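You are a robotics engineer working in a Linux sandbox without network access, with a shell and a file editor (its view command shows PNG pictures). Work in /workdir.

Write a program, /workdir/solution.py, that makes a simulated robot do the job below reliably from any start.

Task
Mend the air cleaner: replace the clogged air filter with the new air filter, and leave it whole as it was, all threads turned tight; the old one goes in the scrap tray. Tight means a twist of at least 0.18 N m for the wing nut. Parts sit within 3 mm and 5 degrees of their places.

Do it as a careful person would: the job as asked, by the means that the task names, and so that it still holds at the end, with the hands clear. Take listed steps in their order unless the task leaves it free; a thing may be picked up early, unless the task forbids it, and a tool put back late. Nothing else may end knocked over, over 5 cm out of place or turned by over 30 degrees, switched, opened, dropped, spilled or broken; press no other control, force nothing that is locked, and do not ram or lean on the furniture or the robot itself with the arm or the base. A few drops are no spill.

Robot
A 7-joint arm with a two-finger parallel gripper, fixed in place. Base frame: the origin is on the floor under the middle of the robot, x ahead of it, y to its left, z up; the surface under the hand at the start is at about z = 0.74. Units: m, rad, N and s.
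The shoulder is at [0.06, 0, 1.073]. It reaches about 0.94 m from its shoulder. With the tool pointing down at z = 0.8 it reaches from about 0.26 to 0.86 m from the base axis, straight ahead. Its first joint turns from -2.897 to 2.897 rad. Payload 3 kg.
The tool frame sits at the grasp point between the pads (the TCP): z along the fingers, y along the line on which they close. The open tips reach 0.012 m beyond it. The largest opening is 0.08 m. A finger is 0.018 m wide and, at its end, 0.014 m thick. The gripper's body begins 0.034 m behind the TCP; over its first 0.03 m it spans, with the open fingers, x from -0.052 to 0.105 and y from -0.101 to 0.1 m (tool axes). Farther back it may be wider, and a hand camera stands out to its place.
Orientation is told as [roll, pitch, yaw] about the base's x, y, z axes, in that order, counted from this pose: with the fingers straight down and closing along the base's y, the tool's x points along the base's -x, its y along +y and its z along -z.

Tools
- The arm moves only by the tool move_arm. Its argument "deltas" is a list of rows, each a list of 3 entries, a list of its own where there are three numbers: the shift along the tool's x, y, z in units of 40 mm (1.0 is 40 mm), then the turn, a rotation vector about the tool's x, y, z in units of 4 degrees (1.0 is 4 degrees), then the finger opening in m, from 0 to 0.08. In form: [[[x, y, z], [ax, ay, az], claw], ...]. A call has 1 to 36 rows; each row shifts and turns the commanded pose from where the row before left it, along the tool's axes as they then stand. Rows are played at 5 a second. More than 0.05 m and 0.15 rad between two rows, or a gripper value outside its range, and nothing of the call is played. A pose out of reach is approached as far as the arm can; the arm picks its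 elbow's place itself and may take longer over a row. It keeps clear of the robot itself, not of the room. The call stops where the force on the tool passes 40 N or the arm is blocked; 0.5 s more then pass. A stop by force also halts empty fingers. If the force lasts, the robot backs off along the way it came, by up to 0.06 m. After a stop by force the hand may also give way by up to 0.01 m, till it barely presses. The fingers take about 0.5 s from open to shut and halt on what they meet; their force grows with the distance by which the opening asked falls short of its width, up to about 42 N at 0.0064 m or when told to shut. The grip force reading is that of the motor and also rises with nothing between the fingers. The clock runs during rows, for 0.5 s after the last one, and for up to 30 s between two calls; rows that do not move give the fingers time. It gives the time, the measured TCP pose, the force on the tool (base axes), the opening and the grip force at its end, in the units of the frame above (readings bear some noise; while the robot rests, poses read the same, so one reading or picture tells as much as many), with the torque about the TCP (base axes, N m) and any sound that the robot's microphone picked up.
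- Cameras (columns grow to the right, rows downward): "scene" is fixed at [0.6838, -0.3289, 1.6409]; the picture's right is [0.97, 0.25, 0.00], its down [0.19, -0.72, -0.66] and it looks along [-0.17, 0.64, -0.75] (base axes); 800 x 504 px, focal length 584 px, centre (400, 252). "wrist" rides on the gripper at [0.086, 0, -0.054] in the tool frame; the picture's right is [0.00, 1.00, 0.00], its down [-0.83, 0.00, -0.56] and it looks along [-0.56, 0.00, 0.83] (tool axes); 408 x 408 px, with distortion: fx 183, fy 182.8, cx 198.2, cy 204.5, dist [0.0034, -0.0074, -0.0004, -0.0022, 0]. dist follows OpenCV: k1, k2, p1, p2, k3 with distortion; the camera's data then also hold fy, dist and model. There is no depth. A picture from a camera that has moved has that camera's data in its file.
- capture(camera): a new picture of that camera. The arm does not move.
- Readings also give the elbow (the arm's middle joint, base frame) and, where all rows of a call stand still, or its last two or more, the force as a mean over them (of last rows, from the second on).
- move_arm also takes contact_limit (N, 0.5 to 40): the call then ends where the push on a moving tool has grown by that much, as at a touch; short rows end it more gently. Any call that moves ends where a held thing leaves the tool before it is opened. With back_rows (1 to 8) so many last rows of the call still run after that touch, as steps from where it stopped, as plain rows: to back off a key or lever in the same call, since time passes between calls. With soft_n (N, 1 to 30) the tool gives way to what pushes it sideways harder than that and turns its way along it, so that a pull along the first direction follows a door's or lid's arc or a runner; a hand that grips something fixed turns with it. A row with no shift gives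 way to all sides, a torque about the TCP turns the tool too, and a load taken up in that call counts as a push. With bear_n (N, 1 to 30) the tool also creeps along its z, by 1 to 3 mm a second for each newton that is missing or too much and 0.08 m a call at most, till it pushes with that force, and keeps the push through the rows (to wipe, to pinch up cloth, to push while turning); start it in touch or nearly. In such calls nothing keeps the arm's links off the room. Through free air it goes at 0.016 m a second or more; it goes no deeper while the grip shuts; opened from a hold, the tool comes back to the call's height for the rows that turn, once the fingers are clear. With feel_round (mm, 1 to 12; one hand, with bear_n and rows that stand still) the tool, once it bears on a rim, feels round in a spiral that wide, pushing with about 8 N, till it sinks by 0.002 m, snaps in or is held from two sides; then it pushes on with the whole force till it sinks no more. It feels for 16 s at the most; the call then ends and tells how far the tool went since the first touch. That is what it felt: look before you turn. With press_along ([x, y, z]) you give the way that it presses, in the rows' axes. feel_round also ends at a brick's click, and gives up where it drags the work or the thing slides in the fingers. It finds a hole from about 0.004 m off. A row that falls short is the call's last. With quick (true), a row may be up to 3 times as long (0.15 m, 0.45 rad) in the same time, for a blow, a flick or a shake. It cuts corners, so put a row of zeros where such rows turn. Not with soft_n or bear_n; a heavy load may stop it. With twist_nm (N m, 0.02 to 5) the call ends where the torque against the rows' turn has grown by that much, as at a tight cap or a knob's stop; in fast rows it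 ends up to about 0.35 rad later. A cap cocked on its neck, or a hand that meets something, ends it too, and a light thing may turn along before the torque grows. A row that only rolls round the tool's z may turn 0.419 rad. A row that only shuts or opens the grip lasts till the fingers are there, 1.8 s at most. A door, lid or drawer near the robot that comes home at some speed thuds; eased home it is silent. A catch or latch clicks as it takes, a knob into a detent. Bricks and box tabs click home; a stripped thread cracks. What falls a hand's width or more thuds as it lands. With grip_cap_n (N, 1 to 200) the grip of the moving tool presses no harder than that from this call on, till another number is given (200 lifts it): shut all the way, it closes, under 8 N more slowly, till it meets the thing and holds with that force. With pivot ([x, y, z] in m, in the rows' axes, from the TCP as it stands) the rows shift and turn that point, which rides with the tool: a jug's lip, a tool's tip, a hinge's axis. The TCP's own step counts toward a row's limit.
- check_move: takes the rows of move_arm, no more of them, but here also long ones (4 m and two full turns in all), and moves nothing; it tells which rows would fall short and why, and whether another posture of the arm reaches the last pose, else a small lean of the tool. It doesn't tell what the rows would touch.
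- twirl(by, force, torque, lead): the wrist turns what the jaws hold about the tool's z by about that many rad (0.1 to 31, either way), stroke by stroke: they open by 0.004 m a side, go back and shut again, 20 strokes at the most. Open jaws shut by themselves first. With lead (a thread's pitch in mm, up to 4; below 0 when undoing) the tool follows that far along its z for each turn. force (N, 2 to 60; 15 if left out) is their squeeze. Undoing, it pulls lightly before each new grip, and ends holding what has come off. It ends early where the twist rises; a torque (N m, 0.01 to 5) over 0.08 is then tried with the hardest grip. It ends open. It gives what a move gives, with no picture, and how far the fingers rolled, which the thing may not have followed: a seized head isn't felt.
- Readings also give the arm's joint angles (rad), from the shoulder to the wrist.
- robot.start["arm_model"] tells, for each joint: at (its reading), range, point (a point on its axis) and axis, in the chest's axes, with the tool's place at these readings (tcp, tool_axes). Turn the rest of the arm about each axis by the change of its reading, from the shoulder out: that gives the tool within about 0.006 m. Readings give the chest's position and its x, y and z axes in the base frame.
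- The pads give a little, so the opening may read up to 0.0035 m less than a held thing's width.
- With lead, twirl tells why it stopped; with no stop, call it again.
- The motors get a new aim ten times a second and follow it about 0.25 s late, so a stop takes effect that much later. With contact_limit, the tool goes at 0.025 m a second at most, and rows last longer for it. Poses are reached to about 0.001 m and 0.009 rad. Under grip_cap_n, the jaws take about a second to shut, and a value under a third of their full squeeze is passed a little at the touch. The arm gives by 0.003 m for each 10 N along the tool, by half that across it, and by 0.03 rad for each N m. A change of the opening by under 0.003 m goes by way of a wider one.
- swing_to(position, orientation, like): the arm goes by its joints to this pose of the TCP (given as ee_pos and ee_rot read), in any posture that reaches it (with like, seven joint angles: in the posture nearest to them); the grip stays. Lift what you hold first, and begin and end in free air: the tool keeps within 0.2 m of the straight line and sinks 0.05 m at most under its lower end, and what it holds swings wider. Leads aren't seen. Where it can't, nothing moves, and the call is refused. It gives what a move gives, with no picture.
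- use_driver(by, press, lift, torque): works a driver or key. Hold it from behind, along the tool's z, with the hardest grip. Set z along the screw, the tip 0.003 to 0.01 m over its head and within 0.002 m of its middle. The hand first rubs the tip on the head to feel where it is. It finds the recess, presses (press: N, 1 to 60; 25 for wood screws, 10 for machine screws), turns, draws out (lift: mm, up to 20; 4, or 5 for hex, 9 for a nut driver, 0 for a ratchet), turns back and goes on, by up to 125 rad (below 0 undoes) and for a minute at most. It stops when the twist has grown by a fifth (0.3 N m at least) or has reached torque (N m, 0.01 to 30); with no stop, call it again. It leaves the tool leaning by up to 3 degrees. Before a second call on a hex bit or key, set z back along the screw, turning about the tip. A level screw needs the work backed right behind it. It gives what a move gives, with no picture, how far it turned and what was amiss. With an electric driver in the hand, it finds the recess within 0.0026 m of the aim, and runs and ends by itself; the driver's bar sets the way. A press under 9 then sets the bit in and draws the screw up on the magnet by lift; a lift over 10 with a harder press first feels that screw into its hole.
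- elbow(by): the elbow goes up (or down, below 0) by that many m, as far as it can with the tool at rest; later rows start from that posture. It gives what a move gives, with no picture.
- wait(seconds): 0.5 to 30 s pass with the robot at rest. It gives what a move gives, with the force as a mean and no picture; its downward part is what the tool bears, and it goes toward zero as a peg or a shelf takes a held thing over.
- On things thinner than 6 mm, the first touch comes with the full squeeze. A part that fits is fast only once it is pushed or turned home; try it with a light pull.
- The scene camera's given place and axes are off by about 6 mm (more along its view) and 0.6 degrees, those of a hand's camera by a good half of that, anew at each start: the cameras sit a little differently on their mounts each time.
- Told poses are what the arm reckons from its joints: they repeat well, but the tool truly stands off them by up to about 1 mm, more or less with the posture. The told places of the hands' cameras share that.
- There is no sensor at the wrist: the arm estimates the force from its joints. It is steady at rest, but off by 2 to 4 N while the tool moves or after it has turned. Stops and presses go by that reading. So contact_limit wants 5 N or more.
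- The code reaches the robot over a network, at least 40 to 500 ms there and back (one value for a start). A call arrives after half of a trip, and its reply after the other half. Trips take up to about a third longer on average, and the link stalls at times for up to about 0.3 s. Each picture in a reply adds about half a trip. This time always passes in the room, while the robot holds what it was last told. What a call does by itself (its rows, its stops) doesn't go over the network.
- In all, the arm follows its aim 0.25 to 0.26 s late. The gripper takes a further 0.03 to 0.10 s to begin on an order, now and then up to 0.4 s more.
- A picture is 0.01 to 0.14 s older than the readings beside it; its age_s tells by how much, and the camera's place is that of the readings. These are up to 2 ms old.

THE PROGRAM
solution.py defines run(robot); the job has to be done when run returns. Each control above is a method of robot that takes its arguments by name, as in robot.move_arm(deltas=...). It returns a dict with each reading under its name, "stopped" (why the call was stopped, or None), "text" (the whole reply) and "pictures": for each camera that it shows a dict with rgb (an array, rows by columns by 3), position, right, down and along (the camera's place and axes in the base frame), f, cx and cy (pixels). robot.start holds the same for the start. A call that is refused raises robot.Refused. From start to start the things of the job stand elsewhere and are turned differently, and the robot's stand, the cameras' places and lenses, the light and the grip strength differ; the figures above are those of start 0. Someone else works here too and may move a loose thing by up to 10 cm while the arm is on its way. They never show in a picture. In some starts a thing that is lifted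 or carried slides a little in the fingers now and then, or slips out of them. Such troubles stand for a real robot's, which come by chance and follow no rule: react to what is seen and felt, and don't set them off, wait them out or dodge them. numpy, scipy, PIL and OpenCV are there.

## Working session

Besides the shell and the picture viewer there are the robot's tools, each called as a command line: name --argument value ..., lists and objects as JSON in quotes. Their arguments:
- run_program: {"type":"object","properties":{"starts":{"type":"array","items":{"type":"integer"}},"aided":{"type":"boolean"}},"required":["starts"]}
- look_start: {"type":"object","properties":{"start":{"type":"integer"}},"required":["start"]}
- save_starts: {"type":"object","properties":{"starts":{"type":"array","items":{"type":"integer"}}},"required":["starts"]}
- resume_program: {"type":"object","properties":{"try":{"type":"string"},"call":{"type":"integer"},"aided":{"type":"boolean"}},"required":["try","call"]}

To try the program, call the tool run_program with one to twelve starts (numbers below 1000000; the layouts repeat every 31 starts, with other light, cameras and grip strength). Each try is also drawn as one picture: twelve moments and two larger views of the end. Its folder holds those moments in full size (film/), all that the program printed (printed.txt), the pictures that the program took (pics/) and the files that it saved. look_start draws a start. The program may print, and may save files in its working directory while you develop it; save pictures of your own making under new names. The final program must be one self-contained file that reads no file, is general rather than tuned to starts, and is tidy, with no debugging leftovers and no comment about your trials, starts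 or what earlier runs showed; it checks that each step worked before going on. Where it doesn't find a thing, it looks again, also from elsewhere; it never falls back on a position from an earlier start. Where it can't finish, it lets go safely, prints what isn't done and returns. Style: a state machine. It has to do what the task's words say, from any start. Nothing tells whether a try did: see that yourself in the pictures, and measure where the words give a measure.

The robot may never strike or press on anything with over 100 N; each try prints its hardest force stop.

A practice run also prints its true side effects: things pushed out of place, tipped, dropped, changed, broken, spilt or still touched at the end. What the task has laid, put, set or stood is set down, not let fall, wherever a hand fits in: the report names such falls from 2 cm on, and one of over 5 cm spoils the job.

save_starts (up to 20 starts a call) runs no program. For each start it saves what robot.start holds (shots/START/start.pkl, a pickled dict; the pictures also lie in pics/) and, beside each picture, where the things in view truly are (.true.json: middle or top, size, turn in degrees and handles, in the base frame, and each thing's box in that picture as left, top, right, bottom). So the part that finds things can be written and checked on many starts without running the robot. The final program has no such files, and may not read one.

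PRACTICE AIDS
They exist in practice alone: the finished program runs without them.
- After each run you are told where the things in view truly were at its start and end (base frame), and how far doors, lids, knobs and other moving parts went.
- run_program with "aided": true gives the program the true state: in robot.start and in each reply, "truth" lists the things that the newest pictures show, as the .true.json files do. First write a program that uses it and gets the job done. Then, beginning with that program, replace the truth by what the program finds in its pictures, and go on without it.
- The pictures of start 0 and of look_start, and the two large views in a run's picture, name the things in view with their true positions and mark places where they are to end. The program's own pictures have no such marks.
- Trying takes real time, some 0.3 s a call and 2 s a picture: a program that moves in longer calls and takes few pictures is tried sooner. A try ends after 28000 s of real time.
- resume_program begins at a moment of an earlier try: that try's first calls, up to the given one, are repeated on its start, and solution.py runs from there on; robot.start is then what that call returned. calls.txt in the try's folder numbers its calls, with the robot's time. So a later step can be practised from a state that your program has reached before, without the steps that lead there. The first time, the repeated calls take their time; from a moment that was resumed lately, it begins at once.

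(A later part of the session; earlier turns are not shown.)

```bash
cd /workdir && ls && ls dev src && cat dev/build.sh && wc -l src/*.py && cat src/p3.py
```

```text
dev
pics
runs
shots
solution.py
src
src_v1
src_v2
src_v3
start0
dev:
a.png
b.png
b_drop.py
b_elb.py
b_flip.py
b_nut.py
b_probe.py
b_run.py
b_stress.py
b_x.py
blue.py
build.sh
cache.py
core.py
cov.sh
cover_test.py
data.py
debug.py
e30.py
e31.py
e32.py
e33.py
e34.py
e35.py
e36.py
e37.py
e38.py
e39.py
e40.py
e41.py
e42.py
ed.py
ev.py
geo.py
geo2.py
geo3.py
geo4.py
leaf.py
lib0.py
lm.py
load.py
mk.py
mont.py
nutviews.pkl
o1.txt
o2.txt
ov.py
ov0.png
ov1.png
ov2.png
ov3.png
ov4.png
ov5.png
prog.py
q3.py
rooms.pkl
show.py
slips.py
stats.py
studviews.pkl
t1.py
t10.py
t11.py
t12.py
t13.py
t14.py
t15.py
t2.py
t20.py
t21.py
t22.py
t23.py
t24.py
t25.py
t26.py
t27.py
t28.py
t29.py
t3.py
t30.py
t31.py
t32.py
t33.py
t34.py
t35.py
t36.py
t37.py
t38.py
t39.py
t4.py
t5.py
t6.py
t7.py
t8.py
t9.py
tq.py
tq.sh
tr.sh
views.pkl
x_cur.py
x_reach.py

src:
p1.py
p2.py
p3.py
p4.py
p5.py
#!/bin/sh
cd /workdir
if [ "$1" = final ]; then cat src/p*.py > solution.py; else cat src/p*.py dev/debug.py $2 > solution.py; fi
python -c "import solution" && wc -l solution.py; rm -rf __pycache__
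  222 src/p1.py
  247 src/p2.py
  291 src/p3.py
  337 src/p4.py
  311 src/p5.py
 1408 total


# --------------------------------------------------------------------------------------------------------- arm

SHOULDER = np.array([0.06, 0, 1.073])
STRETCH = 0.23, 0.712                    # the wrist's distance from the shoulder stays in this range
WRIST_MIDDLE, WRIST_PLAY = 0.785, 2.45   # the tool's yaw, counted from its bearing, stays in this range
STRIDE, SWING, SPIN = 0.035, 0.14, 0.4   # the longest row: shift, turn, and turn about the tool's z alone
SPIN_STRIDE = 0.0015                     # the shift that a row with such a turn may have
OVERVIEW = BENCH + 0.36                  # the tool clears everything at this height
TOUCH = 5.5


def hand_pose(position, yaw, pitch=0.0, roll=0.0):
    return pose(position, Rotation.from_euler("xyz", (roll, pitch, yaw)).as_matrix() @ DOWN)


def hand_angles(T):
    """Yaw, pitch and roll of a tool pose, the yaw on the branch that the wrist can reach."""
    R = T[:3, :3] @ DOWN
    middle = bearing(T[:3, 3] - SHOULDER) + WRIST_MIDDLE
    return np.array([middle + wrap(bearing(R[:, 0]) - middle), np.arctan2(-R[2, 0], norm(R[:2, 0])),
                     np.arctan2(R[2, 1], R[2, 2])])


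def overstretch(T):
    """By how much a tool pose is too far from the shoulder, or too near if below 0."""
    x, y, z = apply(inv(T), SHOULDER)
    stretch = np.hypot(np.hypot(x, y) - 0.088, z + 0.207)
    return stretch - np.clip(stretch, *STRETCH)


def within_reach(T):
    return moved(T, *-1.1 * overstretch(T) * heading(bearing(T[:3, 3] - SHOULDER)))


def between(A, B, share):
    return hand_pose(A[:3, 3] * (1 - share) + B[:3, 3] * share, *hand_angles(A) * (1 - share) + hand_angles(B) * share)


def route(corners, stride=STRIDE, swing=SWING):
    """Evenly spaced tool poses along straight lines through the corners, without the first."""
    poses, stride = [], stride if swing <= SWING else SPIN_STRIDE
    for A, B in zip(corners, corners[1:]):
        count = 1 + int(max(norm(B[:3, 3] - A[:3, 3]) / stride, abs(hand_angles(B) - hand_angles(A)).sum() / swing))
        poses += [between(A, B, (i + 1) / count) for i in range(count)]
    return poses


def hand_points(opening):
    """Points on the fingers, palm, camera and wrist, in the tool frame."""
    finger = np.vstack([grid([-0.01, 0, 0.01], span(0, back, 0.008), [z])
                        for z, back in ((0.012, 0.014), (0, 0.014), (-0.01, 0.015), (-0.02, 0.021), (-0.03, 0.028))])
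    finger[:, 1] += opening / 2
    palm = [border((-x, x), (-0.102, 0.102), z, 0.008) for z, x in ((-0.034, 0.021), (-0.06, 0.029), (-0.09, 0.033))]
    return np.vstack([finger, finger * [1, -1, 1], *palm,
                      grid([-0.01, 0, 0.01], span(-0.1, 0.1, 0.01), [-0.034]),
                      grid(span(0.03, 0.105, 0.01), span(-0.02, 0.02, 0.01), [-0.034, -0.075]),
                      grid([-0.05, -0.04], span(-0.016, 0.016, 0.008), [-0.044, -0.06, -0.08, -0.1]),
                      lathe((0.05, -0.11), (0.09, -0.14), (0.14, -0.17), (0.14, -0.22), (0.14, -0.28), sides=24)])


def raised(T, by):
    return moved(T, z=by)


def backed(T, by):
    return T @ pose((0, 0, -by))


def off_floor(T, floor):
    """A tool pose, raised as far as the fingertips need to clear a floor."""
    tips = apply(T, grid([-0.01, 0.01], [-0.03, 0.03], [0.012]))
    return moved(T, z=max(floor + 0.0012 - tips[:, 2].min(), 0))


class Arm:
    """Moves the tool to absolute poses and keeps the newest readings."""

    def __init__(self, robot):
        self.robot = robot
        self.reading = robot.start
        self.aim = self.tool
        self.opening = WIDE_OPEN

    @property
    def tool(self):
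        return hand_pose(self.reading["ee_pos"], *self.reading["ee_rot"][::-1])

    @property
    def yaw(self):
        return hand_angles(self.aim)[0]

    @property
    def width(self):
        return self.reading["gripper_width"]

    @property
    def twist(self):
        return self.reading["moment"][2]

    def rows(self, poses):
        steps = [inv(A) @ B for A, B in zip([self.aim] + poses, poses)]
        return [[(step[:3, 3] / 0.04).tolist(), (Rotation.from_matrix(step[:3, :3]).as_rotvec(degrees=True) / 4).tolist(),
                 float(self.opening)] for step in steps]

    def play(self, poses, **options):
        """Runs the tool through the poses. Returns why it stopped early, or None."""
        for first in range(0, len(poses), 36):
            batch = poses[first:first + 36]
            self.reading = self.robot.move_arm(deltas=self.rows(batch), **options)
            stopped = self.reading["stopped"]
            # Rows count from the commanded pose, which isn't told: it lies between our aim and the measured pose.
            astray = stopped or "bear_n" in options or norm(batch[-1][:3, 3] - self.tool[:3, 3]) > 0.005
            self.aim = between(batch[-1], self.tool, 1 if astray else 0.5)
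            if stopped:
                return stopped
        return None

    def can_reach(self, T):
        """Whether a pose is in reach; about one that leans far the robot is asked."""
        if overstretch(T) or abs(hand_angles(T)[0] - bearing(T[:3, 3] - SHOULDER) - WRIST_MIDDLE) > WRIST_PLAY:
            return False
        return T[2, 2] < -0.9 or "short" not in self.robot.check_move(deltas=self.rows(route([self.aim, T], 1, 1)))["text"]

    def go(self, *corners, stride=STRIDE, swing=SWING):
        stopped = self.play(route([self.aim, *corners], stride, swing))
        if stopped:
            raise Trouble(f"the arm stopped: {stopped}")
        error = inv(corners[-1]) @ self.tool
        if norm(error[:3, 3]) > 0.008 or np.trace(error) < 3.99:
            raise Trouble("the arm fell short of its goal")

    def settle(self, goal, within=0.0005):
        for _ in range(3):
            if apart(self.tool, goal) < within and abs(self.tool[2, 3] - goal[2, 3]) < 0.0012:
                break
            self.go(goal)

    def touch(self, goal, stride=0.004, force=TOUCH):
        """Feels its way towards a pose. Returns whether something was met on the way."""
        return bool(self.play(route([self.aim, goal], stride), contact_limit=force))

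    def unwind(self):
        """High in free air, swings the arm back to its plain posture if it has wound itself towards its limits."""
        joints, position = self.reading["joint angles"], self.reading["ee_pos"]
        ahead = float(bearing(position - SHOULDER))
        if position[2] > OVERVIEW - 0.02 and (abs(joints[0] - ahead) > 0.6 or abs(joints[6]) > 1.5):
            with suppress(self.robot.Refused):
                self.reading = self.robot.swing_to(position=position, orientation=[0, 0, ahead],
                                                   like=[ahead, 0, 0, joints[3], 0, joints[5], 0])
                self.aim = self.tool

    def rise(self):
        self.go(within_reach(moved(self.aim, z=max(OVERVIEW - self.aim[2, 3], 0))), stride=0.02)
        self.unwind()

    def grip(self, opening, **options):
        self.opening = opening
        self.play([self.aim], **options)

    def rest(self):
        self.reading = self.robot.wait(seconds=0.5)


# -------------------------------------------------------------------------------------------------------- room

WORK_AREA = 0.48   # loose parts are looked for this far round the stud


class Room:
    """Where the things on the bench were last seen."""

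    def __init__(self):
        self.engine = self.tray = self.leaflet = None
        self.parts = {}

    def solids(self, without=()):
        things = {"engine": (self.engine, ENGINE_SOLIDS), "tray": (self.tray, TRAY_SOLIDS),
                  "leaflet": (self.leaflet, LEAFLET_SOLIDS)}
        things |= {part: (T, part.solids) for part, T in self.parts.items()}
        return [(T, solids) for name, (T, solids) in things.items() if T is not None and name not in without]

    def pieces(self, without=()):
        return [apply(T, (grid(x, y, z)[:, None] + lathe((r, 0), sides=16)).reshape(-1, 3))
                for T, solids in self.solids(without) for x, y, z, r in solids]

    def distance(self, points, without=()):
        """From each point to the nearest thing; below 0 inside it."""
        def outside(a, b):
            return np.hypot(np.maximum(a, 0), np.maximum(b, 0)) + np.minimum(np.maximum(a, b), 0)

        nearest = np.ones(np.shape(points)[:-1])
        for T, solids in self.solids(without):
            local = apply(inv(T), points)
            for *ranges, radius in solids:
                x, y, z = np.moveaxis(abs(local - np.mean(ranges, 1)) - np.ptp(ranges, axis=1) / 2, -1, 0)
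                nearest = np.minimum(nearest, outside(outside(x, y) - radius, z))
        return nearest

    def stud(self, z):
        return np.array([*self.engine[:2, 3], z])

    def on_stud(self, T):
        return apart(T, self.engine) < 0.007 and T[2, 3] > SEAT - 0.01 and tilt(T) < 0.3

    def seated(self, T):
        return self.on_stud(T) and T[2, 3] < SEAT + 0.003

    def in_tray(self, point, margin=0.0):
        return self.tray is not None and all(abs(apply(inv(self.tray), point)[:2]) + margin < (TRAY_X, TRAY_Y))

    def floor(self, point):
        return BENCH + TRAY_FLOOR * self.in_tray(point)

    def free_spots(self, view):
        """Bare places on the bench, those near the stud and far from other things first."""
        spots = apply(self.engine, grid(span(-0.34, 0.34, 0.02), span(-0.26, 0.06, 0.02), [0]))
        bare = view.shows("blue", spots[:, None] + lathe((0.012, 0), (0.028, 0), (0.044, 0), sides=16)).min(1) > 0
        inland = view.shows("blue", spots[:, None] + lathe((0.07, 0), (0.1, 0), sides=16)).clip(0, 0.5).mean(1)
        elbow_room = np.minimum(self.distance(spots + (0, 0, 0.03)), 0.11)
        way = np.linspace(spots, (spots + self.stud(BENCH)) / 2, 5) + (0, 0, 0.02)
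        cost = norm(spots - self.stud(BENCH), axis=1) - 3 * elbow_room - 0.5 * inland
        cost -= np.minimum(self.distance(way).min(0), 0.05)
        usable = bare & (elbow_room > 0.055) & (abs(norm((spots - SHOULDER)[:, :2], axis=1) - 0.53) < 0.2)
        return spots[usable][np.argsort(cost[usable])]

    def find_tray(self, view, near=None):
        middle, reach = (self.stud(BENCH), 0.5) if near is None else (near[:3, 3], 0.14)
        tray, score = search([view.without(self.pieces(["tray"]))], TRAY_PATTERN, middle, reach, span(0, 2.9, 0.27))
        if score > 0.4:
            self.tray = tray
        return score > 0.4

    def find_fitted(self, part, view):
        """A part's pose if a close view shows it on the stud."""
        if part is NUT:
            known = NUT in self.parts and self.on_stud(self.parts[NUT])
            height = min(self.parts[NUT][2, 3], THREAD_START) if known else THREAD_START
            guesses = [pose(self.stud(height), turn(z=yaw)) for yaw in span(0, 3, 0.13)]
            T, support = recognise([view], part, guesses, SPINNING, 3)
            return pose(self.stud(height), T[:3, :3]) if support > 0.5 else None
        guesses = [pose(self.stud(z)) for z in span(SEAT, STUD_TIP - 0.01, 0.02)]
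        T, support = recognise([view], OLD_FILTER_TOP if part is OLD_FILTER else part, guesses, THREADED, len(guesses))
        return T if support > 0.55 and self.on_stud(T) else None

    def best_stance(self, part, views, point):
        """The resting pose under a point that suits the views best, and its support. One view can't tell rare ones."""
        point = np.append(point[:2], self.floor(point))
        T, support = None, 0.0
        for lean in part.stances if len(views) > 1 else part.stances[:2]:
            if support < 0.9:
                yaws, tries = (span(0, 5.9, 0.4), 6) if lean else (span(0, 3, 0.15) if part is NUT else [0], 2)
                guesses = [part.resting(point, turn(z=yaw) @ turn(x=lean)) for yaw in yaws]
                other, rival = recognise(views, part, guesses, RESTING, tries)
                T, support = (other, rival) if rival > support + 0.05 else (T, support)
        return T, support

    def sightings(self, part, view):
        """Poses on the bench or in the tray in which a view may show a part, with their support, the best first."""
        view = view.without(self.pieces([part] if part is NUT else [part, "tray"]))
        found = []
        for px, area in view.blobs(part.colour):
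            point = view.at_height(px, BENCH + part.height / 2)
            size = area / (2 * part.radius * view.scale(point)) ** 2
            if norm(point[:2]) > 0.97 or apart(pose(point), self.engine) > WORK_AREA or not 0.08 < size < 3:
                continue
            if part is NUT and view.shows("blue", point + lathe((0.028, 0))).mean() < 0.2:
                continue
            found.append(self.best_stance(part, [view], point))
        return sorted((sighting for sighting in found if sighting[1] > 0.3), key=lambda sighting: -sighting[1])

    def find_resting(self, part, view, least):
        """A part's pose if a view shows it on the bench or in the tray with at least that support."""
        return next((T for T, support in self.sightings(part, view) if support > least), None)

    def find_tumbled(self, part, views, near):
        """A part's pose, however it has come to rest near a point, from views from several sides."""
        points = grid(*(span(at - 0.06, at + 0.06, 0.004) for at in near[:2]), span(BENCH, near[2] + 0.04, 0.004))
        points = points[self.distance(points, [part]) > 0][:, None]
        density = sum(sample(blur((view.colours[part.colour] + 1) * view.visible, 0.5 * part.radius * view.scale(near)),
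                             view.project(points)) for view in views)
        middle = points[density.argmax(), 0]
        guesses = [part.about(middle, rotation) for rotation in Rotation.random(1000, 0).as_matrix()]
        T, support = recognise(views, part, guesses, FREE, 12)
        for guess, _ in self.sightings(part, views[0])[:1]:
            resting, rival = self.best_stance(part, views, part.middle(guess))
            T, support = (resting, rival) if rival > support - 0.04 else (T, support)
        if T is None or support < (0.66 if part is NUT and T[2, 3] < SEAT else 0.5):   # stains look a bit like the nut
            return None
        return part.about(part.middle(T), T[:3, :3] @ DOWN) if part.reversible and T[2, 2] < 0 else T
```

```bash
cd /workdir && cat src/p4.py
```

```text
# ---------------------------------------------------------------------------------------------------- handling

OVERVIEW_STANDS = ((0, -0.07), (-0.2, -0.14), (0.15, -0.14), (-0.2, 0.1), (0.1, 0.1))   # in the engine's frame
AMPLE_GAP, LEAST_GAP = 0.012, 0.002
PINCH = Grip(WIDE_OPEN, 0, 15)
SLIPPED = 0.0105   # the fingers close by more than this when a part has left them


class Hand:
    """Looks for parts, takes them, carries them and sets them down."""

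    def __init__(self, robot):
        self.robot = robot
        self.arm = Arm(robot)
        self.room = Room()
        self.mount = np.eye(4)      # correction of the hand camera's told pose
        self.facing = 0.0           # the tool's yaw at which the camera looks towards the engine
        self.chart = None           # the newest overview
        self.held = None
        self.grip = None
        self.hold = None            # the held part's pose in the tool frame

    # Looking

    def look(self):
        picture = self.robot.capture(camera="wrist")["pictures"]["wrist"]
        return View(picture, self.mount, self.arm.tool, self.arm.width)

    def look_at_scene(self):
        return View(self.robot.capture(camera="scene")["pictures"]["scene"])

    def look_down_on(self, point, height, beyond=0.06, aside=0.0):
        """Takes a picture with the TCP at least so high above a point and so far beyond it, seen from the camera."""
        yaw = self.facing + aside
        goal = hand_pose(point + heading(yaw) * beyond + (0, 0, height), yaw)
        while self.gap([within_reach(goal)]) < 0.02 and goal[2, 3] < OVERVIEW:
            goal = moved(goal, z=0.02)
        self.travel(within_reach(goal))
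        held = [apply(self.arm.tool @ self.hold, piece) for piece in self.held.pieces] if self.held else []
        return self.look().without(held, margin=14)

    def overviews(self):
        """Pictures of the bench from one place after another."""
        for x, y in OVERVIEW_STANDS:
            view = self.look_down_on(apply(self.room.engine, (x, y, 0)), OVERVIEW - BENCH, beyond=0)
            if y < 0 and not self.held:
                self.arm.unwind()
            yield view
        yield self.look_at_scene()

    def survey(self):
        """Brings the places of the tray and the loose parts up to date."""
        self.chart = next(self.overviews())
        for part in (NEW_FILTER, COVER):
            if part not in self.room.parts or not self.room.on_stud(self.room.parts[part]):
                T = self.room.find_resting(part, self.chart, 0.5)
                if T is not None:
                    self.room.parts[part] = T
        self.room.find_tray(self.chart)

    def hints(self, part):
        """Points where a part may be: where it was last seen, where an overview seems to show it, on the stud."""
        if part in self.room.parts:
            yield part.middle(self.room.parts[part])
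        for count, view in enumerate(self.overviews()):
            sightings = self.room.sightings(part, view)[:2]
            yield from (part.middle(T) for T, support in sightings if support > 0.5)
            if count == 0:
                yield self.room.stud(part.seat + part.height / 2)
            yield from (part.middle(T) for T, support in sightings if support <= 0.5)

    def examine(self, part, point):
        """A part's pose, or None, from a close look at a point, and from two more if it leaves doubt."""
        height = 0.05 if part is NUT else 0.13
        view = self.look_down_on(point, height)
        T = self.room.find_fitted(part, view) if apart(pose(point), self.room.engine) < 0.06 else None
        if T is None:
            T = self.room.find_resting(part, view, 0.88)
            # From above the nut looks the same either way up, so one look will only do where it was stood.
            if part is NUT and T is not None and norm((T - self.room.parts.get(NUT, 0))[:3, 3]) > 0.008:
                T = None
        if T is None:
            views = [view] + [self.look_down_on(point, height, 0, aside) for aside in (-1, 1)]
            T = self.room.find_tumbled(part, views, point)
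        return T

    def locate(self, part):
        for point in self.hints(part):
            T = self.examine(part, point)
            if T is not None and norm(part.middle(T) - point) > 0.04:
                T = self.examine(part, part.middle(T))
            if T is not None:
                self.room.parts[part] = T
                return T
        raise Trouble(f"the {part.name} can't be found")

    # Moving

    def gap(self, poses, opening=None, without=()):
        """The least distance to other things of the hand, and of what it holds, at these tool poses."""
        points = hand_points(max(self.arm.width, self.arm.opening) if opening is None else opening)
        if min(apply(T, points)[:, 2].min() for T in poses) < BENCH + 0.0005:
            return -1.0
        if self.held:
            points = np.vstack([points, apply(self.hold, self.held.corners)])
        return self.room.distance(np.vstack([apply(T, points) for T in poses]), without).min()

    def choose(self, options, without=(), approach=raised):
        """Of (cost, tool pose, grip) options, the cheapest that the open hand can get to with room to spare."""
        best, least = None, np.inf
        for cost, T, grip in sorted(options, key=lambda option: option[0]):
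            if cost > least:
                break
            if self.gap([T], grip.opening, without) > LEAST_GAP:
                gap = self.gap([approach(T, by) for by in (0, 0.015, 0.03, 0.06)], grip.opening, without)
                cost += 400 * max(AMPLE_GAP - gap, 0)
                if gap > LEAST_GAP and cost < least and self.arm.can_reach(T):
                    best, least = (T, grip), cost
        if best is None:
            raise Trouble("there is no room for the hand")
        return best

    def awkwardness(self, T):
        yaw, pitch, roll = hand_angles(T)
        return 0.4 * abs(yaw - self.facing) + 3 * abs(pitch) + 8 * abs(roll)

    def travel(self, goal):
        """Goes to a pose: up, across at the lowest height that is clear, and down."""
        start = self.arm.aim
        for z in span(min(max(start[2, 3], goal[2, 3]), OVERVIEW), OVERVIEW, 0.02):
            leg = [T if T[2, 3] >= z else within_reach(moved(T, z=z - T[2, 3])) for T in (start, goal)]
            if self.gap(route(leg, 0.02)) > AMPLE_GAP:
                break
        self.arm.go(*leg, goal)
        self.check_grip()

    def reach(self, goal):
        """Goes the last bit to a pose, ready to stop at a touch."""
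        if self.arm.touch(goal) and self.arm.touch(goal) and norm((self.arm.tool - goal)[:3, 3]) > 0.002:
            raise Trouble("the hand has met something")
        self.arm.settle(goal, 0.001)

    # Taking

    def check_grip(self):
        if self.held and self.arm.width < self.grip.width - SLIPPED:
            part, self.held = self.held, None
            raise Trouble(f"the {part.name} has slipped out")

    def check_hold(self):
        """Finds out how the held part sits now, as it may have slid between the pads. Returns whether it sits well."""
        if self.held is NUT:
            return self.arm.width > self.grip.width - 0.003
        view, tool = self.look(), self.arm.tool
        T = fit([view], self.held, lambda shift: tool @ moved(self.hold, *shift), (0.002, 0, 0.002), (16, 8, 4, 2))
        if view.support(self.held, T) < 0.4:
            return False
        self.hold = inv(tool) @ T
        return True

    def close_on(self, part, grip):
        """Grips a part and notes how it sits in the hand: the pads centre it between them."""
        self.arm.grip(0.0, grip_cap_n=grip.squeeze)
        if abs(self.arm.width - grip.width) > 0.006:
            raise Trouble(f"the fingers have not closed on the {part.name}")
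        hold = inv(self.arm.tool) @ self.room.parts[part]
        middle, bore = part.middle(hold) * (1, 0, 1), hold[:3, 2]
        rotation = turn(y=np.arctan2(bore[0], bore[2]) + np.pi * (part.reversible and bore @ middle > 0))
        self.grip, self.hold = grip, part.about(middle, rotation @ turn(z=grip.spins[0]))

    def lift(self, part, height):
        self.held = part
        del self.room.parts[part]
        self.arm.go(moved(self.arm.aim, z=height), stride=0.015)
        self.check_grip()

    def grasps(self, part):
        """Options to grip a loose part. The less the hand is aslant to the bore, the easier the part is to stand up."""
        T = self.room.parts[part]
        middle = part.middle(T)
        if part is not NUT:
            T = part.about(middle, turn(z=bearing(T[:3, 2]) if tilt(T) > 0.01 else self.facing) @ turn(y=tilt(T)))
        if tilt(T) < 0.5:
            frames, grips, slants = [T], [part.grip], span(-0.5, 0.5, 0.25)
        else:
            frames = [T, part.about(middle, T[:3, :3] @ turn(y=np.pi))][:1 + part.reversible]
            grips, slants = part.grips, span(-np.pi, np.pi, 0.1)
        for frame, grip in product(frames, grips):
            for angles in product(grip.spins, slants, (0, -0.12, 0.12)):
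                grasp = frame @ hand_pose((0, 0, grip.height), *angles)
                hold = inv(grasp) @ frame
                into_palm = max(-0.031 - apply(hold, part.corners)[:, 2].min(), 0)
                if grasp[2, 2] < -0.55 and into_palm < 0.008:
                    grasp = off_floor(backed(grasp, into_palm), self.room.floor(middle))
                    aslant = 2.5 * abs(angles[1]) * tilt(T) + 5 * (not -0.9 < angles[1] < 1.4)
                    yield self.awkwardness(grasp) + aslant + 2 * grips.index(grip), grasp, grip

    def pinches(self, part):
        """Options to get a piece of a loose part between the wide open fingers, no matter how."""
        T, play = self.room.parts[part], WIDE_OPEN / 2 - part.radius - 0.004
        offsets = grid([-0.006, 0], [-play, 0, play], [0, 0.4 * part.height])
        swept = grid([-0.01, 0, 0.01], span(-0.04, 0.04, 0.005), [0.012])
        for piece, yaw, pitch, offset in product(part.pieces, ALL_ROUND, (0, -0.25, 0.3, -0.4, -0.46, 0.6), offsets):
            point = apply(T, piece.mean(0))
            pinch = off_floor(hand_pose(point + turn(z=yaw) @ offset, yaw, pitch), self.room.floor(point))
            off_middle = norm(point - part.middle(T)) + abs(offset[0]) + offset[2]
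            if self.room.distance(apply(pinch, swept), [part]).min() > LEAST_GAP:
                yield self.awkwardness(pinch) + 300 * off_middle, pinch, PINCH

    def draw_out(self, part):
        """Pinches a part that lies too cramped for a proper grip, and slides it to a roomy place."""
        pinch, grip = self.choose(self.pinches(part), approach=backed)
        T = self.room.parts[part]
        points = np.vstack([apply(pinch, hand_points(grip.opening)), apply(T, part.corners)])
        least = min(self.room.distance(points, [part]).min() - 0.001, LEAST_GAP)
        for spot in self.room.free_spots(self.chart):
            place = part.resting(spot, T[:3, :3])
            shift = np.append((place - T)[:2, 3], 0.002)
            if self.room.distance(np.linspace(points, points + shift, 30), [part]).min() > least:
                self.arm.opening = grip.opening
                self.travel(backed(pinch, 0.06))
                self.reach(pinch)
                self.arm.grip(0.0, grip_cap_n=grip.squeeze)
                self.reach(moved(pinch, *shift))
                self.lower(place @ inv(T) @ pinch)
                self.arm.grip(grip.opening)
                self.room.parts[part] = place
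                return

    def take(self, part):
        """Picks a part up from where it was just seen."""
        T = self.room.parts[part]
        if self.room.on_stud(T):
            grasp, grip = hand_pose(apply(T, (0, 0, part.grip.height)), self.facing), part.grip
        else:
            try:
                grasp, grip = self.choose(self.grasps(part), [part])
            except Trouble:
                self.draw_out(part)
                raise
        self.arm.opening = grip.opening
        above = 0.03 + part.radius * np.sin(tilt(T))
        self.travel(moved(grasp, z=above))
        loose = part.middle(T)[2] < SEAT
        if loose:
            now, support = refine([self.look()], part, T, RESTING)
            if support < 0.35 or norm(part.middle(now) - part.middle(T)) > 0.005:
                raise Trouble(f"the {part.name} is no longer where it was")
        self.arm.settle(moved(grasp, z=above), 0.001)
        self.reach(grasp)
        self.close_on(part, grip)
        outward = (part.middle(T) - self.room.stud(BENCH)) * (1, 1, 0)
        overhang = 0.052 + part.radius - norm(outward)
        if loose and overhang > 0:
            self.reach(moved(grasp, *outward / norm(outward) * overhang + (0, 0, 0.004)))
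        self.lift(part, 0.02 if loose else max(STUD_TIP - apply(T, part.corners)[:, 2].min(), 0) + 0.015)

    # Setting down

    def placing(self, spot, yaw, lean=0.0):
        """The tool pose at about this yaw that has the held part standing on a spot."""
        return self.held.resting(spot, turn(z=yaw) @ turn(y=lean) @ turn(z=self.grip.spins[0])) @ inv(self.hold)

    def placings(self, spots, costs):
        """Options to stand the held part on one of the spots, or nearly, or else to lay it with its top to us."""
        leans = np.unique(np.outer((-1, 1), (0, 0.3, 0.5, np.pi / 2, 2.0)))
        for (spot, cost), aside, lean in product(zip(spots, costs), ALL_ROUND[::2], leans):
            T = off_floor(self.placing(spot, self.facing + aside, lean), spot[2])
            turned_away = np.sin(lean) * np.cos(aside) * (abs(lean) > 1)
            yield cost + 6 * abs(lean) + 2 * turned_away + self.awkwardness(T), T, self.grip

    def lower(self, goal):
        """Lowers the held part till it bears. Returns how far above the goal that was."""
        for _ in range(2):
            self.arm.touch(moved(goal, z=-0.006), stride=0.003)
            if self.arm.tool[2, 3] - goal[2, 3] < 0.0015:
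                break
        return self.arm.tool[2, 3] - goal[2, 3]

    def release(self):
        """Opens the fingers round a part that has been set down, and draws them off it."""
        part, self.held = self.held, None
        self.room.parts[part] = self.arm.tool @ self.hold
        self.arm.grip(self.grip.opening)
        self.arm.go(moved(self.arm.aim, z=0.04), stride=0.015)

    def set_down(self, goal, clear):
        """Sets the held part down at a tool pose, feeling its way from a clear height above it."""
        self.travel(moved(goal, z=clear))
        if self.lower(goal) > 0.015:
            raise Trouble(f"the {self.held.name} has met something on its way down")
        self.release()

    def park(self):
        """Stands the held part on a bare place of the bench."""
        for _ in range(5):
            goal, _ = self.choose(self.placings(self.room.free_spots(self.chart), 0.1 * np.arange(12)))
            place = goal @ self.hold
            spot = np.append(self.held.middle(place)[:2], BENCH)
            view = self.look_down_on(spot, self.held.height + 0.11, 0.03)
            patch = spot + lathe((0.015, 0), (0.03, 0), (0.045, 0))
            if (view.shows("blue", patch) < -0.5).mean() < 0.03:
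                self.check_hold()
                return self.set_down(place @ inv(self.hold), 0.025)
            self.chart = self.chart.without([patch])
        raise Trouble("there is no bare place on the bench")

    def put_in_tray(self):
        """Sets the held part down in the tray, looking for the tray once more on the way."""
        for _ in range(3):
            before = self.room.tray
            if not self.room.find_tray(self.look_down_on(before[:3, 3], 0.24, 0.08), before):
                raise Trouble("the tray is no longer where it was")
            if apart(before, self.room.tray) < 0.01:
                break
        inside = grid(span(-0.036, 0.036, 0.018), span(-0.026, 0.026, 0.013), [TRAY_FLOOR])
        options = self.placings(apply(self.room.tray, inside), 20 * norm(inside[:, :2], axis=1))
        self.set_down(self.choose(options)[0], 0.045)

    def put_on_stud(self, foot_height, yaw, slack=0.005):
        """Lowers the held part over the stud till its foot is at that height; the hand may end higher by the slack."""
        part, foot = self.held, self.room.stud(foot_height)
        rise = STUD_TIP - foot_height
        self.travel(moved(self.placing(foot, yaw), z=rise + 0.02))
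        if not self.check_hold():
            raise Trouble(f"the {part.name} sits badly in the hand")
        goal = self.placing(foot, yaw)
        self.arm.settle(moved(goal, z=rise + 0.012))
        if self.lower(goal) > 0.002:
            self.check_grip()
            self.arm.play([self.arm.aim] * 2, bear_n=6, feel_round=4)
            goal = moved(self.arm.tool, z=goal[2, 3] - self.arm.tool[2, 3])
            if self.lower(goal) > slack:
                raise Trouble(f"the {part.name} doesn't go down the stud")
        self.check_grip()
```

```bash
cd /workdir && cat src/p5.py
```

```text
# ----------------------------------------------------------------------------------------------- state machine

NUT_OPENING = 0.05
NUT_SLIDE = 0.009                   # how far the nut can slide down the pads, unseen, and still be held by its hub
TWIST_UNDO, TWIST_STOP = 0.8, 0.4   # N m at which a stroke ends
TWIST_TIGHT = 0.45                  # the 0.18 N m asked for, and a margin for the reading's noise
MOST_STROKES = 24
MOST_VISITS = 14


class State(Enum):
    FIND_CLEANER = "find the air cleaner"
    FIND_THE_REST = "find the new filter and the scrap tray"
    REMOVE_NUT = "take off the wing nut"
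    REMOVE_COVER = "take off the cover"
    SCRAP_OLD_FILTER = "put the clogged filter in the scrap tray"
    FIT_NEW_FILTER = "fit the new filter"
    FIT_COVER = "fit the cover"
    START_NUT = "start the wing nut on its thread"
    TIGHTEN_NUT = "tighten the wing nut"
    INSPECT = "check the finished work"
    DONE = "done"


class Job(Hand):
    """The states. Each is a method named after it that returns the next state or raises Trouble."""

    def find_cleaner(self):
        self.arm.rise()
        for view in self.first_looks():
            cover, support = find_closed_cleaner(view)
            if support > 0.2 and self.measure_cleaner(cover):
                return State.FIND_THE_REST
        raise Trouble("the air cleaner can't be found")

    def first_looks(self):
        """Pictures of both cameras, from where the arm stands and then from either side."""
        ahead = bearing(self.arm.tool[:3, 3])
        for aside in (0, 0.5, -0.5, 1, -1):
            if aside:
                self.arm.go(hand_pose(heading(ahead + aside) * 0.48 + (0, 0, OVERVIEW + 0.05), ahead + aside))
            yield self.look_at_scene()
            yield self.look()

    def measure_cleaner(self, guess):
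        """Looks at the closed cleaner from several sides, which gives the stud's place and the camera's mounting."""
        self.facing = bearing(guess[:3, 3] - SHOULDER)
        views = [self.look_down_on(guess[:3, 3], OVERVIEW - SEAT, beyond=0)]
        cover, support = find_closed_cleaner(views[0])
        if support < 0.25:
            return False
        yaws = span(-np.pi, np.pi, 0.05)
        engine, score = search(views, ENGINE_PATTERN, (*cover[:2, 3], BENCH), 0, yaws)
        if score < 0.2:
            return False
        self.facing += np.clip(wrap(bearing(engine[:3, 1]) - self.facing), 0, 1)
        for aside, beyond in ((0, 0.06), (-1.4, 0), (-1.4, 0.06), (1.4, 0.06), (1.4, 0)):
            views.append(self.look_down_on(cover[:3, 3], 0.135, beyond, aside))
        mount, cover = calibrate(views, cover)
        if np.mean([view.support(COVER, cover) for view in views]) < 0.6:
            return False
        self.mount = mount
        self.room.engine, _ = search(views[:2], ENGINE_PATTERN, (*cover[:2, 3], BENCH), 0, yaws)
        self.room.parts = {part: pose(self.room.stud(part.seat)) for part in (NUT, COVER, OLD_FILTER)}
        return True

    def find_the_rest(self):
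        room = self.room
        views = [view.without(room.pieces()) for view in (next(self.overviews()), self.look_at_scene())]
        yaws = bearing(room.engine[:3, 0]) + span(-1.2, 1.2, 0.1)
        leaflet, score = search(views, LEAFLET_PATTERN, room.stud(BENCH), 0.6, yaws, 0.03)
        if score > 0.35:
            room.leaflet = leaflet
        self.survey()
        if NEW_FILTER not in room.parts:
            self.locate(NEW_FILTER)
        self.need_tray()
        return State.REMOVE_NUT

    def need_tray(self):
        if not self.room.find_tray(self.chart) and not any(self.room.find_tray(view) for view in self.overviews()):
            raise Trouble("the scrap tray can't be found")

    def remove_nut(self):
        if NUT.middle(self.locate(NUT))[2] < SEAT:
            return State.REMOVE_COVER
        if self.room.on_stud(self.room.parts[NUT]):
            self.unscrew_nut()
        else:
            self.take(NUT)
        self.park()
        return State.REMOVE_NUT

    def remove_cover(self):
        self.survey()
        if COVER.middle(self.locate(COVER))[2] < SEAT:
            return State.SCRAP_OLD_FILTER
        self.take(COVER)
        self.park()
        return State.REMOVE_COVER

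    def scrap_old_filter(self):
        return State.FIT_NEW_FILTER if self.see_to_old_filter() else State.SCRAP_OLD_FILTER

    def see_to_old_filter(self):
        """Takes one step towards having the clogged filter in the tray. Returns whether it is seen to be there."""
        self.survey()
        self.need_tray()
        middle = OLD_FILTER.middle(self.locate(OLD_FILTER))
        if middle[2] < BENCH + 0.04 and self.room.in_tray(middle, 0.02):
            return True
        self.take(OLD_FILTER)
        self.put_in_tray()
        return False

    def fit_new_filter(self):
        return State.FIT_COVER if self.see_to_seating(NEW_FILTER) else State.FIT_NEW_FILTER

    def fit_cover(self):
        return State.START_NUT if self.see_to_seating(COVER) else State.FIT_COVER

    def see_to_seating(self, part):
        """Takes one step towards having a part seated on the stud. Returns whether it is seen to be there."""
        if self.room.seated(self.locate(part)):
            return True
        if self.take_squarely(part):
            self.put_on_stud(SEAT, self.facing)
            self.release()
        return False

    def take_squarely(self, part):
        """Picks a part up. One that could only be gripped aslant is stood on the bench instead: then False."""
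        self.take(part)
        if tilt(self.hold) < np.pi - 0.2:
            self.park()
        return self.held is part

    def start_nut(self):
        if self.room.on_stud(self.locate(NUT)):
            self.straddle_nut(-1)
        elif self.take_squarely(NUT):
            self.put_on_stud(THREAD_START, self.facing + np.pi / 2, NUT_SLIDE)
            self.held = None
            self.room.parts[NUT] = pose(self.room.stud(THREAD_START), turn(z=self.arm.yaw))
        else:
            return State.START_NUT
        self.run_nut_on()
        self.leave_nut()
        return State.TIGHTEN_NUT

    def tighten_nut(self):
        if not self.room.on_stud(self.locate(NUT)):
            return State.START_NUT
        self.straddle_nut(-1)
        for _ in range(MOST_STROKES):
            if not self.turn_nut(self.facing - np.pi / 2, twist_nm=TWIST_STOP):
                break
            self.regrip_nut(self.facing + np.pi / 2)
        if self.room.parts[NUT][2, 3] > NUT.seat + 0.0025:
            self.leave_nut()
            self.locate(NUT)
            self.unscrew_nut()
            raise Trouble("the wing nut has jammed short of its seat")
        twist = self.wrench_nut()
        self.leave_nut()
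        if twist < TWIST_TIGHT:
            raise Trouble(f"the wing nut has only taken {twist:.2f} N m")
        print(f"The wing nut holds a twist of {twist:.2f} N m.")
        return State.INSPECT

    def inspect(self):
        if not self.room.on_stud(self.locate(NUT)):
            return State.START_NUT
        if not self.see_to_old_filter():
            return State.INSPECT
        self.survey()
        return State.DONE

    # Work on the nut

    def nut_grasp(self, yaw):
        return hand_pose(self.room.stud(self.room.parts[NUT][2, 3] + NUT.grip.height), yaw)

    def straddle_nut(self, way):
        """Grips the nut on the stud, with the wings between the fingers and play to turn that way (1 undoes)."""
        middle = self.facing - 0.3 * way
        grasp = self.nut_grasp(middle + wrap(bearing(self.room.parts[NUT][:3, 0]) - middle, np.pi))
        self.arm.opening = NUT_OPENING
        self.travel(moved(grasp, z=0.03))
        self.reach(grasp)
        self.close_on(NUT, NUT.grip)

    def regrip_nut(self, yaw):
        self.arm.grip(NUT_OPENING)
        self.arm.go(self.nut_grasp(yaw), swing=SPIN)
        self.arm.settle(self.nut_grasp(yaw), 0.0012)
        self.close_on(NUT, NUT.grip)

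    def leave_nut(self):
        self.arm.grip(NUT_OPENING)
        self.arm.go(moved(self.arm.aim, z=0.04))

    def turn_nut(self, end, swing=SPIN, **options):
        """Turns the gripped nut to a yaw, along its thread. False if it sticks: its wings then prise the pads apart."""
        def height(yaw):
            return np.clip(start_height + THREAD_PITCH * (yaw - start) / (2 * np.pi), NUT.seat, THREAD_START)

        start, start_height, width = self.arm.yaw, self.room.parts[NUT][2, 3], self.arm.width
        goal = hand_pose(self.room.stud(self.arm.aim[2, 3] + height(end) - start_height), end)
        for _ in range(5):
            stopped = self.arm.play(route([self.arm.aim, goal], swing=swing), **options)
            self.room.parts[NUT] = pose(self.room.stud(height(self.arm.yaw)), turn(z=self.arm.yaw))
            if not stopped or abs(self.arm.width - width) > 0.0005:
                break
        return not stopped

    def run_nut_on(self):
        """Turns the nut into the start of its thread, slowly and under a light push, and tries it with a pull."""
        for _ in range(2):
            self.turn_nut(self.facing - np.pi / 2, swing=0.2, bear_n=4, twist_nm=TWIST_STOP)
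            if self.nut_comes_off():
                raise Trouble("the thread has not caught")
            self.regrip_nut(self.facing + np.pi / 2)

    def nut_comes_off(self):
        """Pulls lightly on the gripped nut, and lifts it off if it is free."""
        start = self.arm.tool
        self.arm.go(moved(start, z=0.003))
        if self.arm.tool[2, 3] - start[2, 3] > 0.0015 and not self.arm.touch(moved(start, z=0.012), 0.003, force=8):
            self.lift(NUT, 0.01)
            return True
        if self.arm.width < NUT.grip.width - SLIPPED:
            raise Trouble("the wing nut has slipped out")
        self.arm.touch(start, 0.003, force=15)
        return False

    def unscrew_nut(self):
        """Takes the nut off the stud. One that only lies on its thread binds there till it has been turned in."""
        self.straddle_nut(1)
        if self.room.parts[NUT][2, 3] > THREAD_START - THREAD_PITCH:
            self.run_nut_on()
        for _ in range(MOST_STROKES):
            if not self.turn_nut(self.facing + np.pi / 2, twist_nm=TWIST_UNDO):
                raise Trouble("the wing nut binds")
            if self.room.parts[NUT][2, 3] > NUT.seat + 0.003 and self.nut_comes_off():
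                return
            self.regrip_nut(self.facing - np.pi / 2)
        raise Trouble("the wing nut doesn't come off")

    def wrench_nut(self):
        """Turns the seated nut on bit by bit. Returns the twist that it took: the reading's drop on letting go."""
        for _ in range(5):
            self.close_on(NUT, NUT.grip)
            self.turn_nut(self.arm.yaw - 0.12, swing=0.05)
            self.arm.rest()
            loaded = self.arm.twist
            self.arm.grip(NUT_OPENING)
            self.arm.rest()
            if loaded - self.arm.twist >= TWIST_TIGHT:
                break
        return loaded - self.arm.twist

    # The machine

    @property
    def failures(self):
        """What ends a step: one of its checks, a refused call, or a picture to which nothing can be fitted."""
        return Trouble, self.robot.Refused, ValueError

    def ease_off(self):
        """Lifts the held part gently, and lets go of it if it is caught."""
        if self.arm.touch(moved(self.arm.aim, z=0.015), force=12):
            self.check_grip()
            self.release()

    def put_down_here(self):
        self.arm.touch(moved(self.arm.aim, z=BENCH - self.arm.aim[2, 3]))
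        self.release()

    def recover(self):
        """Leaves the hand empty and clear: a part that is still held is set down first."""
        failures = suppress(*self.failures)
        for attempt in (self.ease_off, self.park, self.survey, self.park, self.put_down_here):
            with failures:
                if self.held:
                    self.arm.rest()
                    self.check_grip()
                    attempt()
        self.held = None
        with failures:
            self.arm.grip(np.clip(self.arm.width + FINGER_PLAY, self.arm.opening, WIDE_OPEN))
            self.arm.rise()

    def run(self, state):
        visits = dict.fromkeys(State, 0)
        while state is not State.DONE and visits[state] < MOST_VISITS:
            visits[state] += 1
            try:
                state = getattr(self, state.name.lower())()
            except self.failures as trouble:
                print(f"While trying to {state.value}: {trouble}.")
                self.recover()
        steps = list(State)
        left = [step.value for step in steps[steps.index(state):-1]]
        print("Not done: " + "; ".join(left) + "." if left else "The air cleaner is mended.")


def run(robot):
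    Job(robot).run(State.FIND_CLEANER)
```

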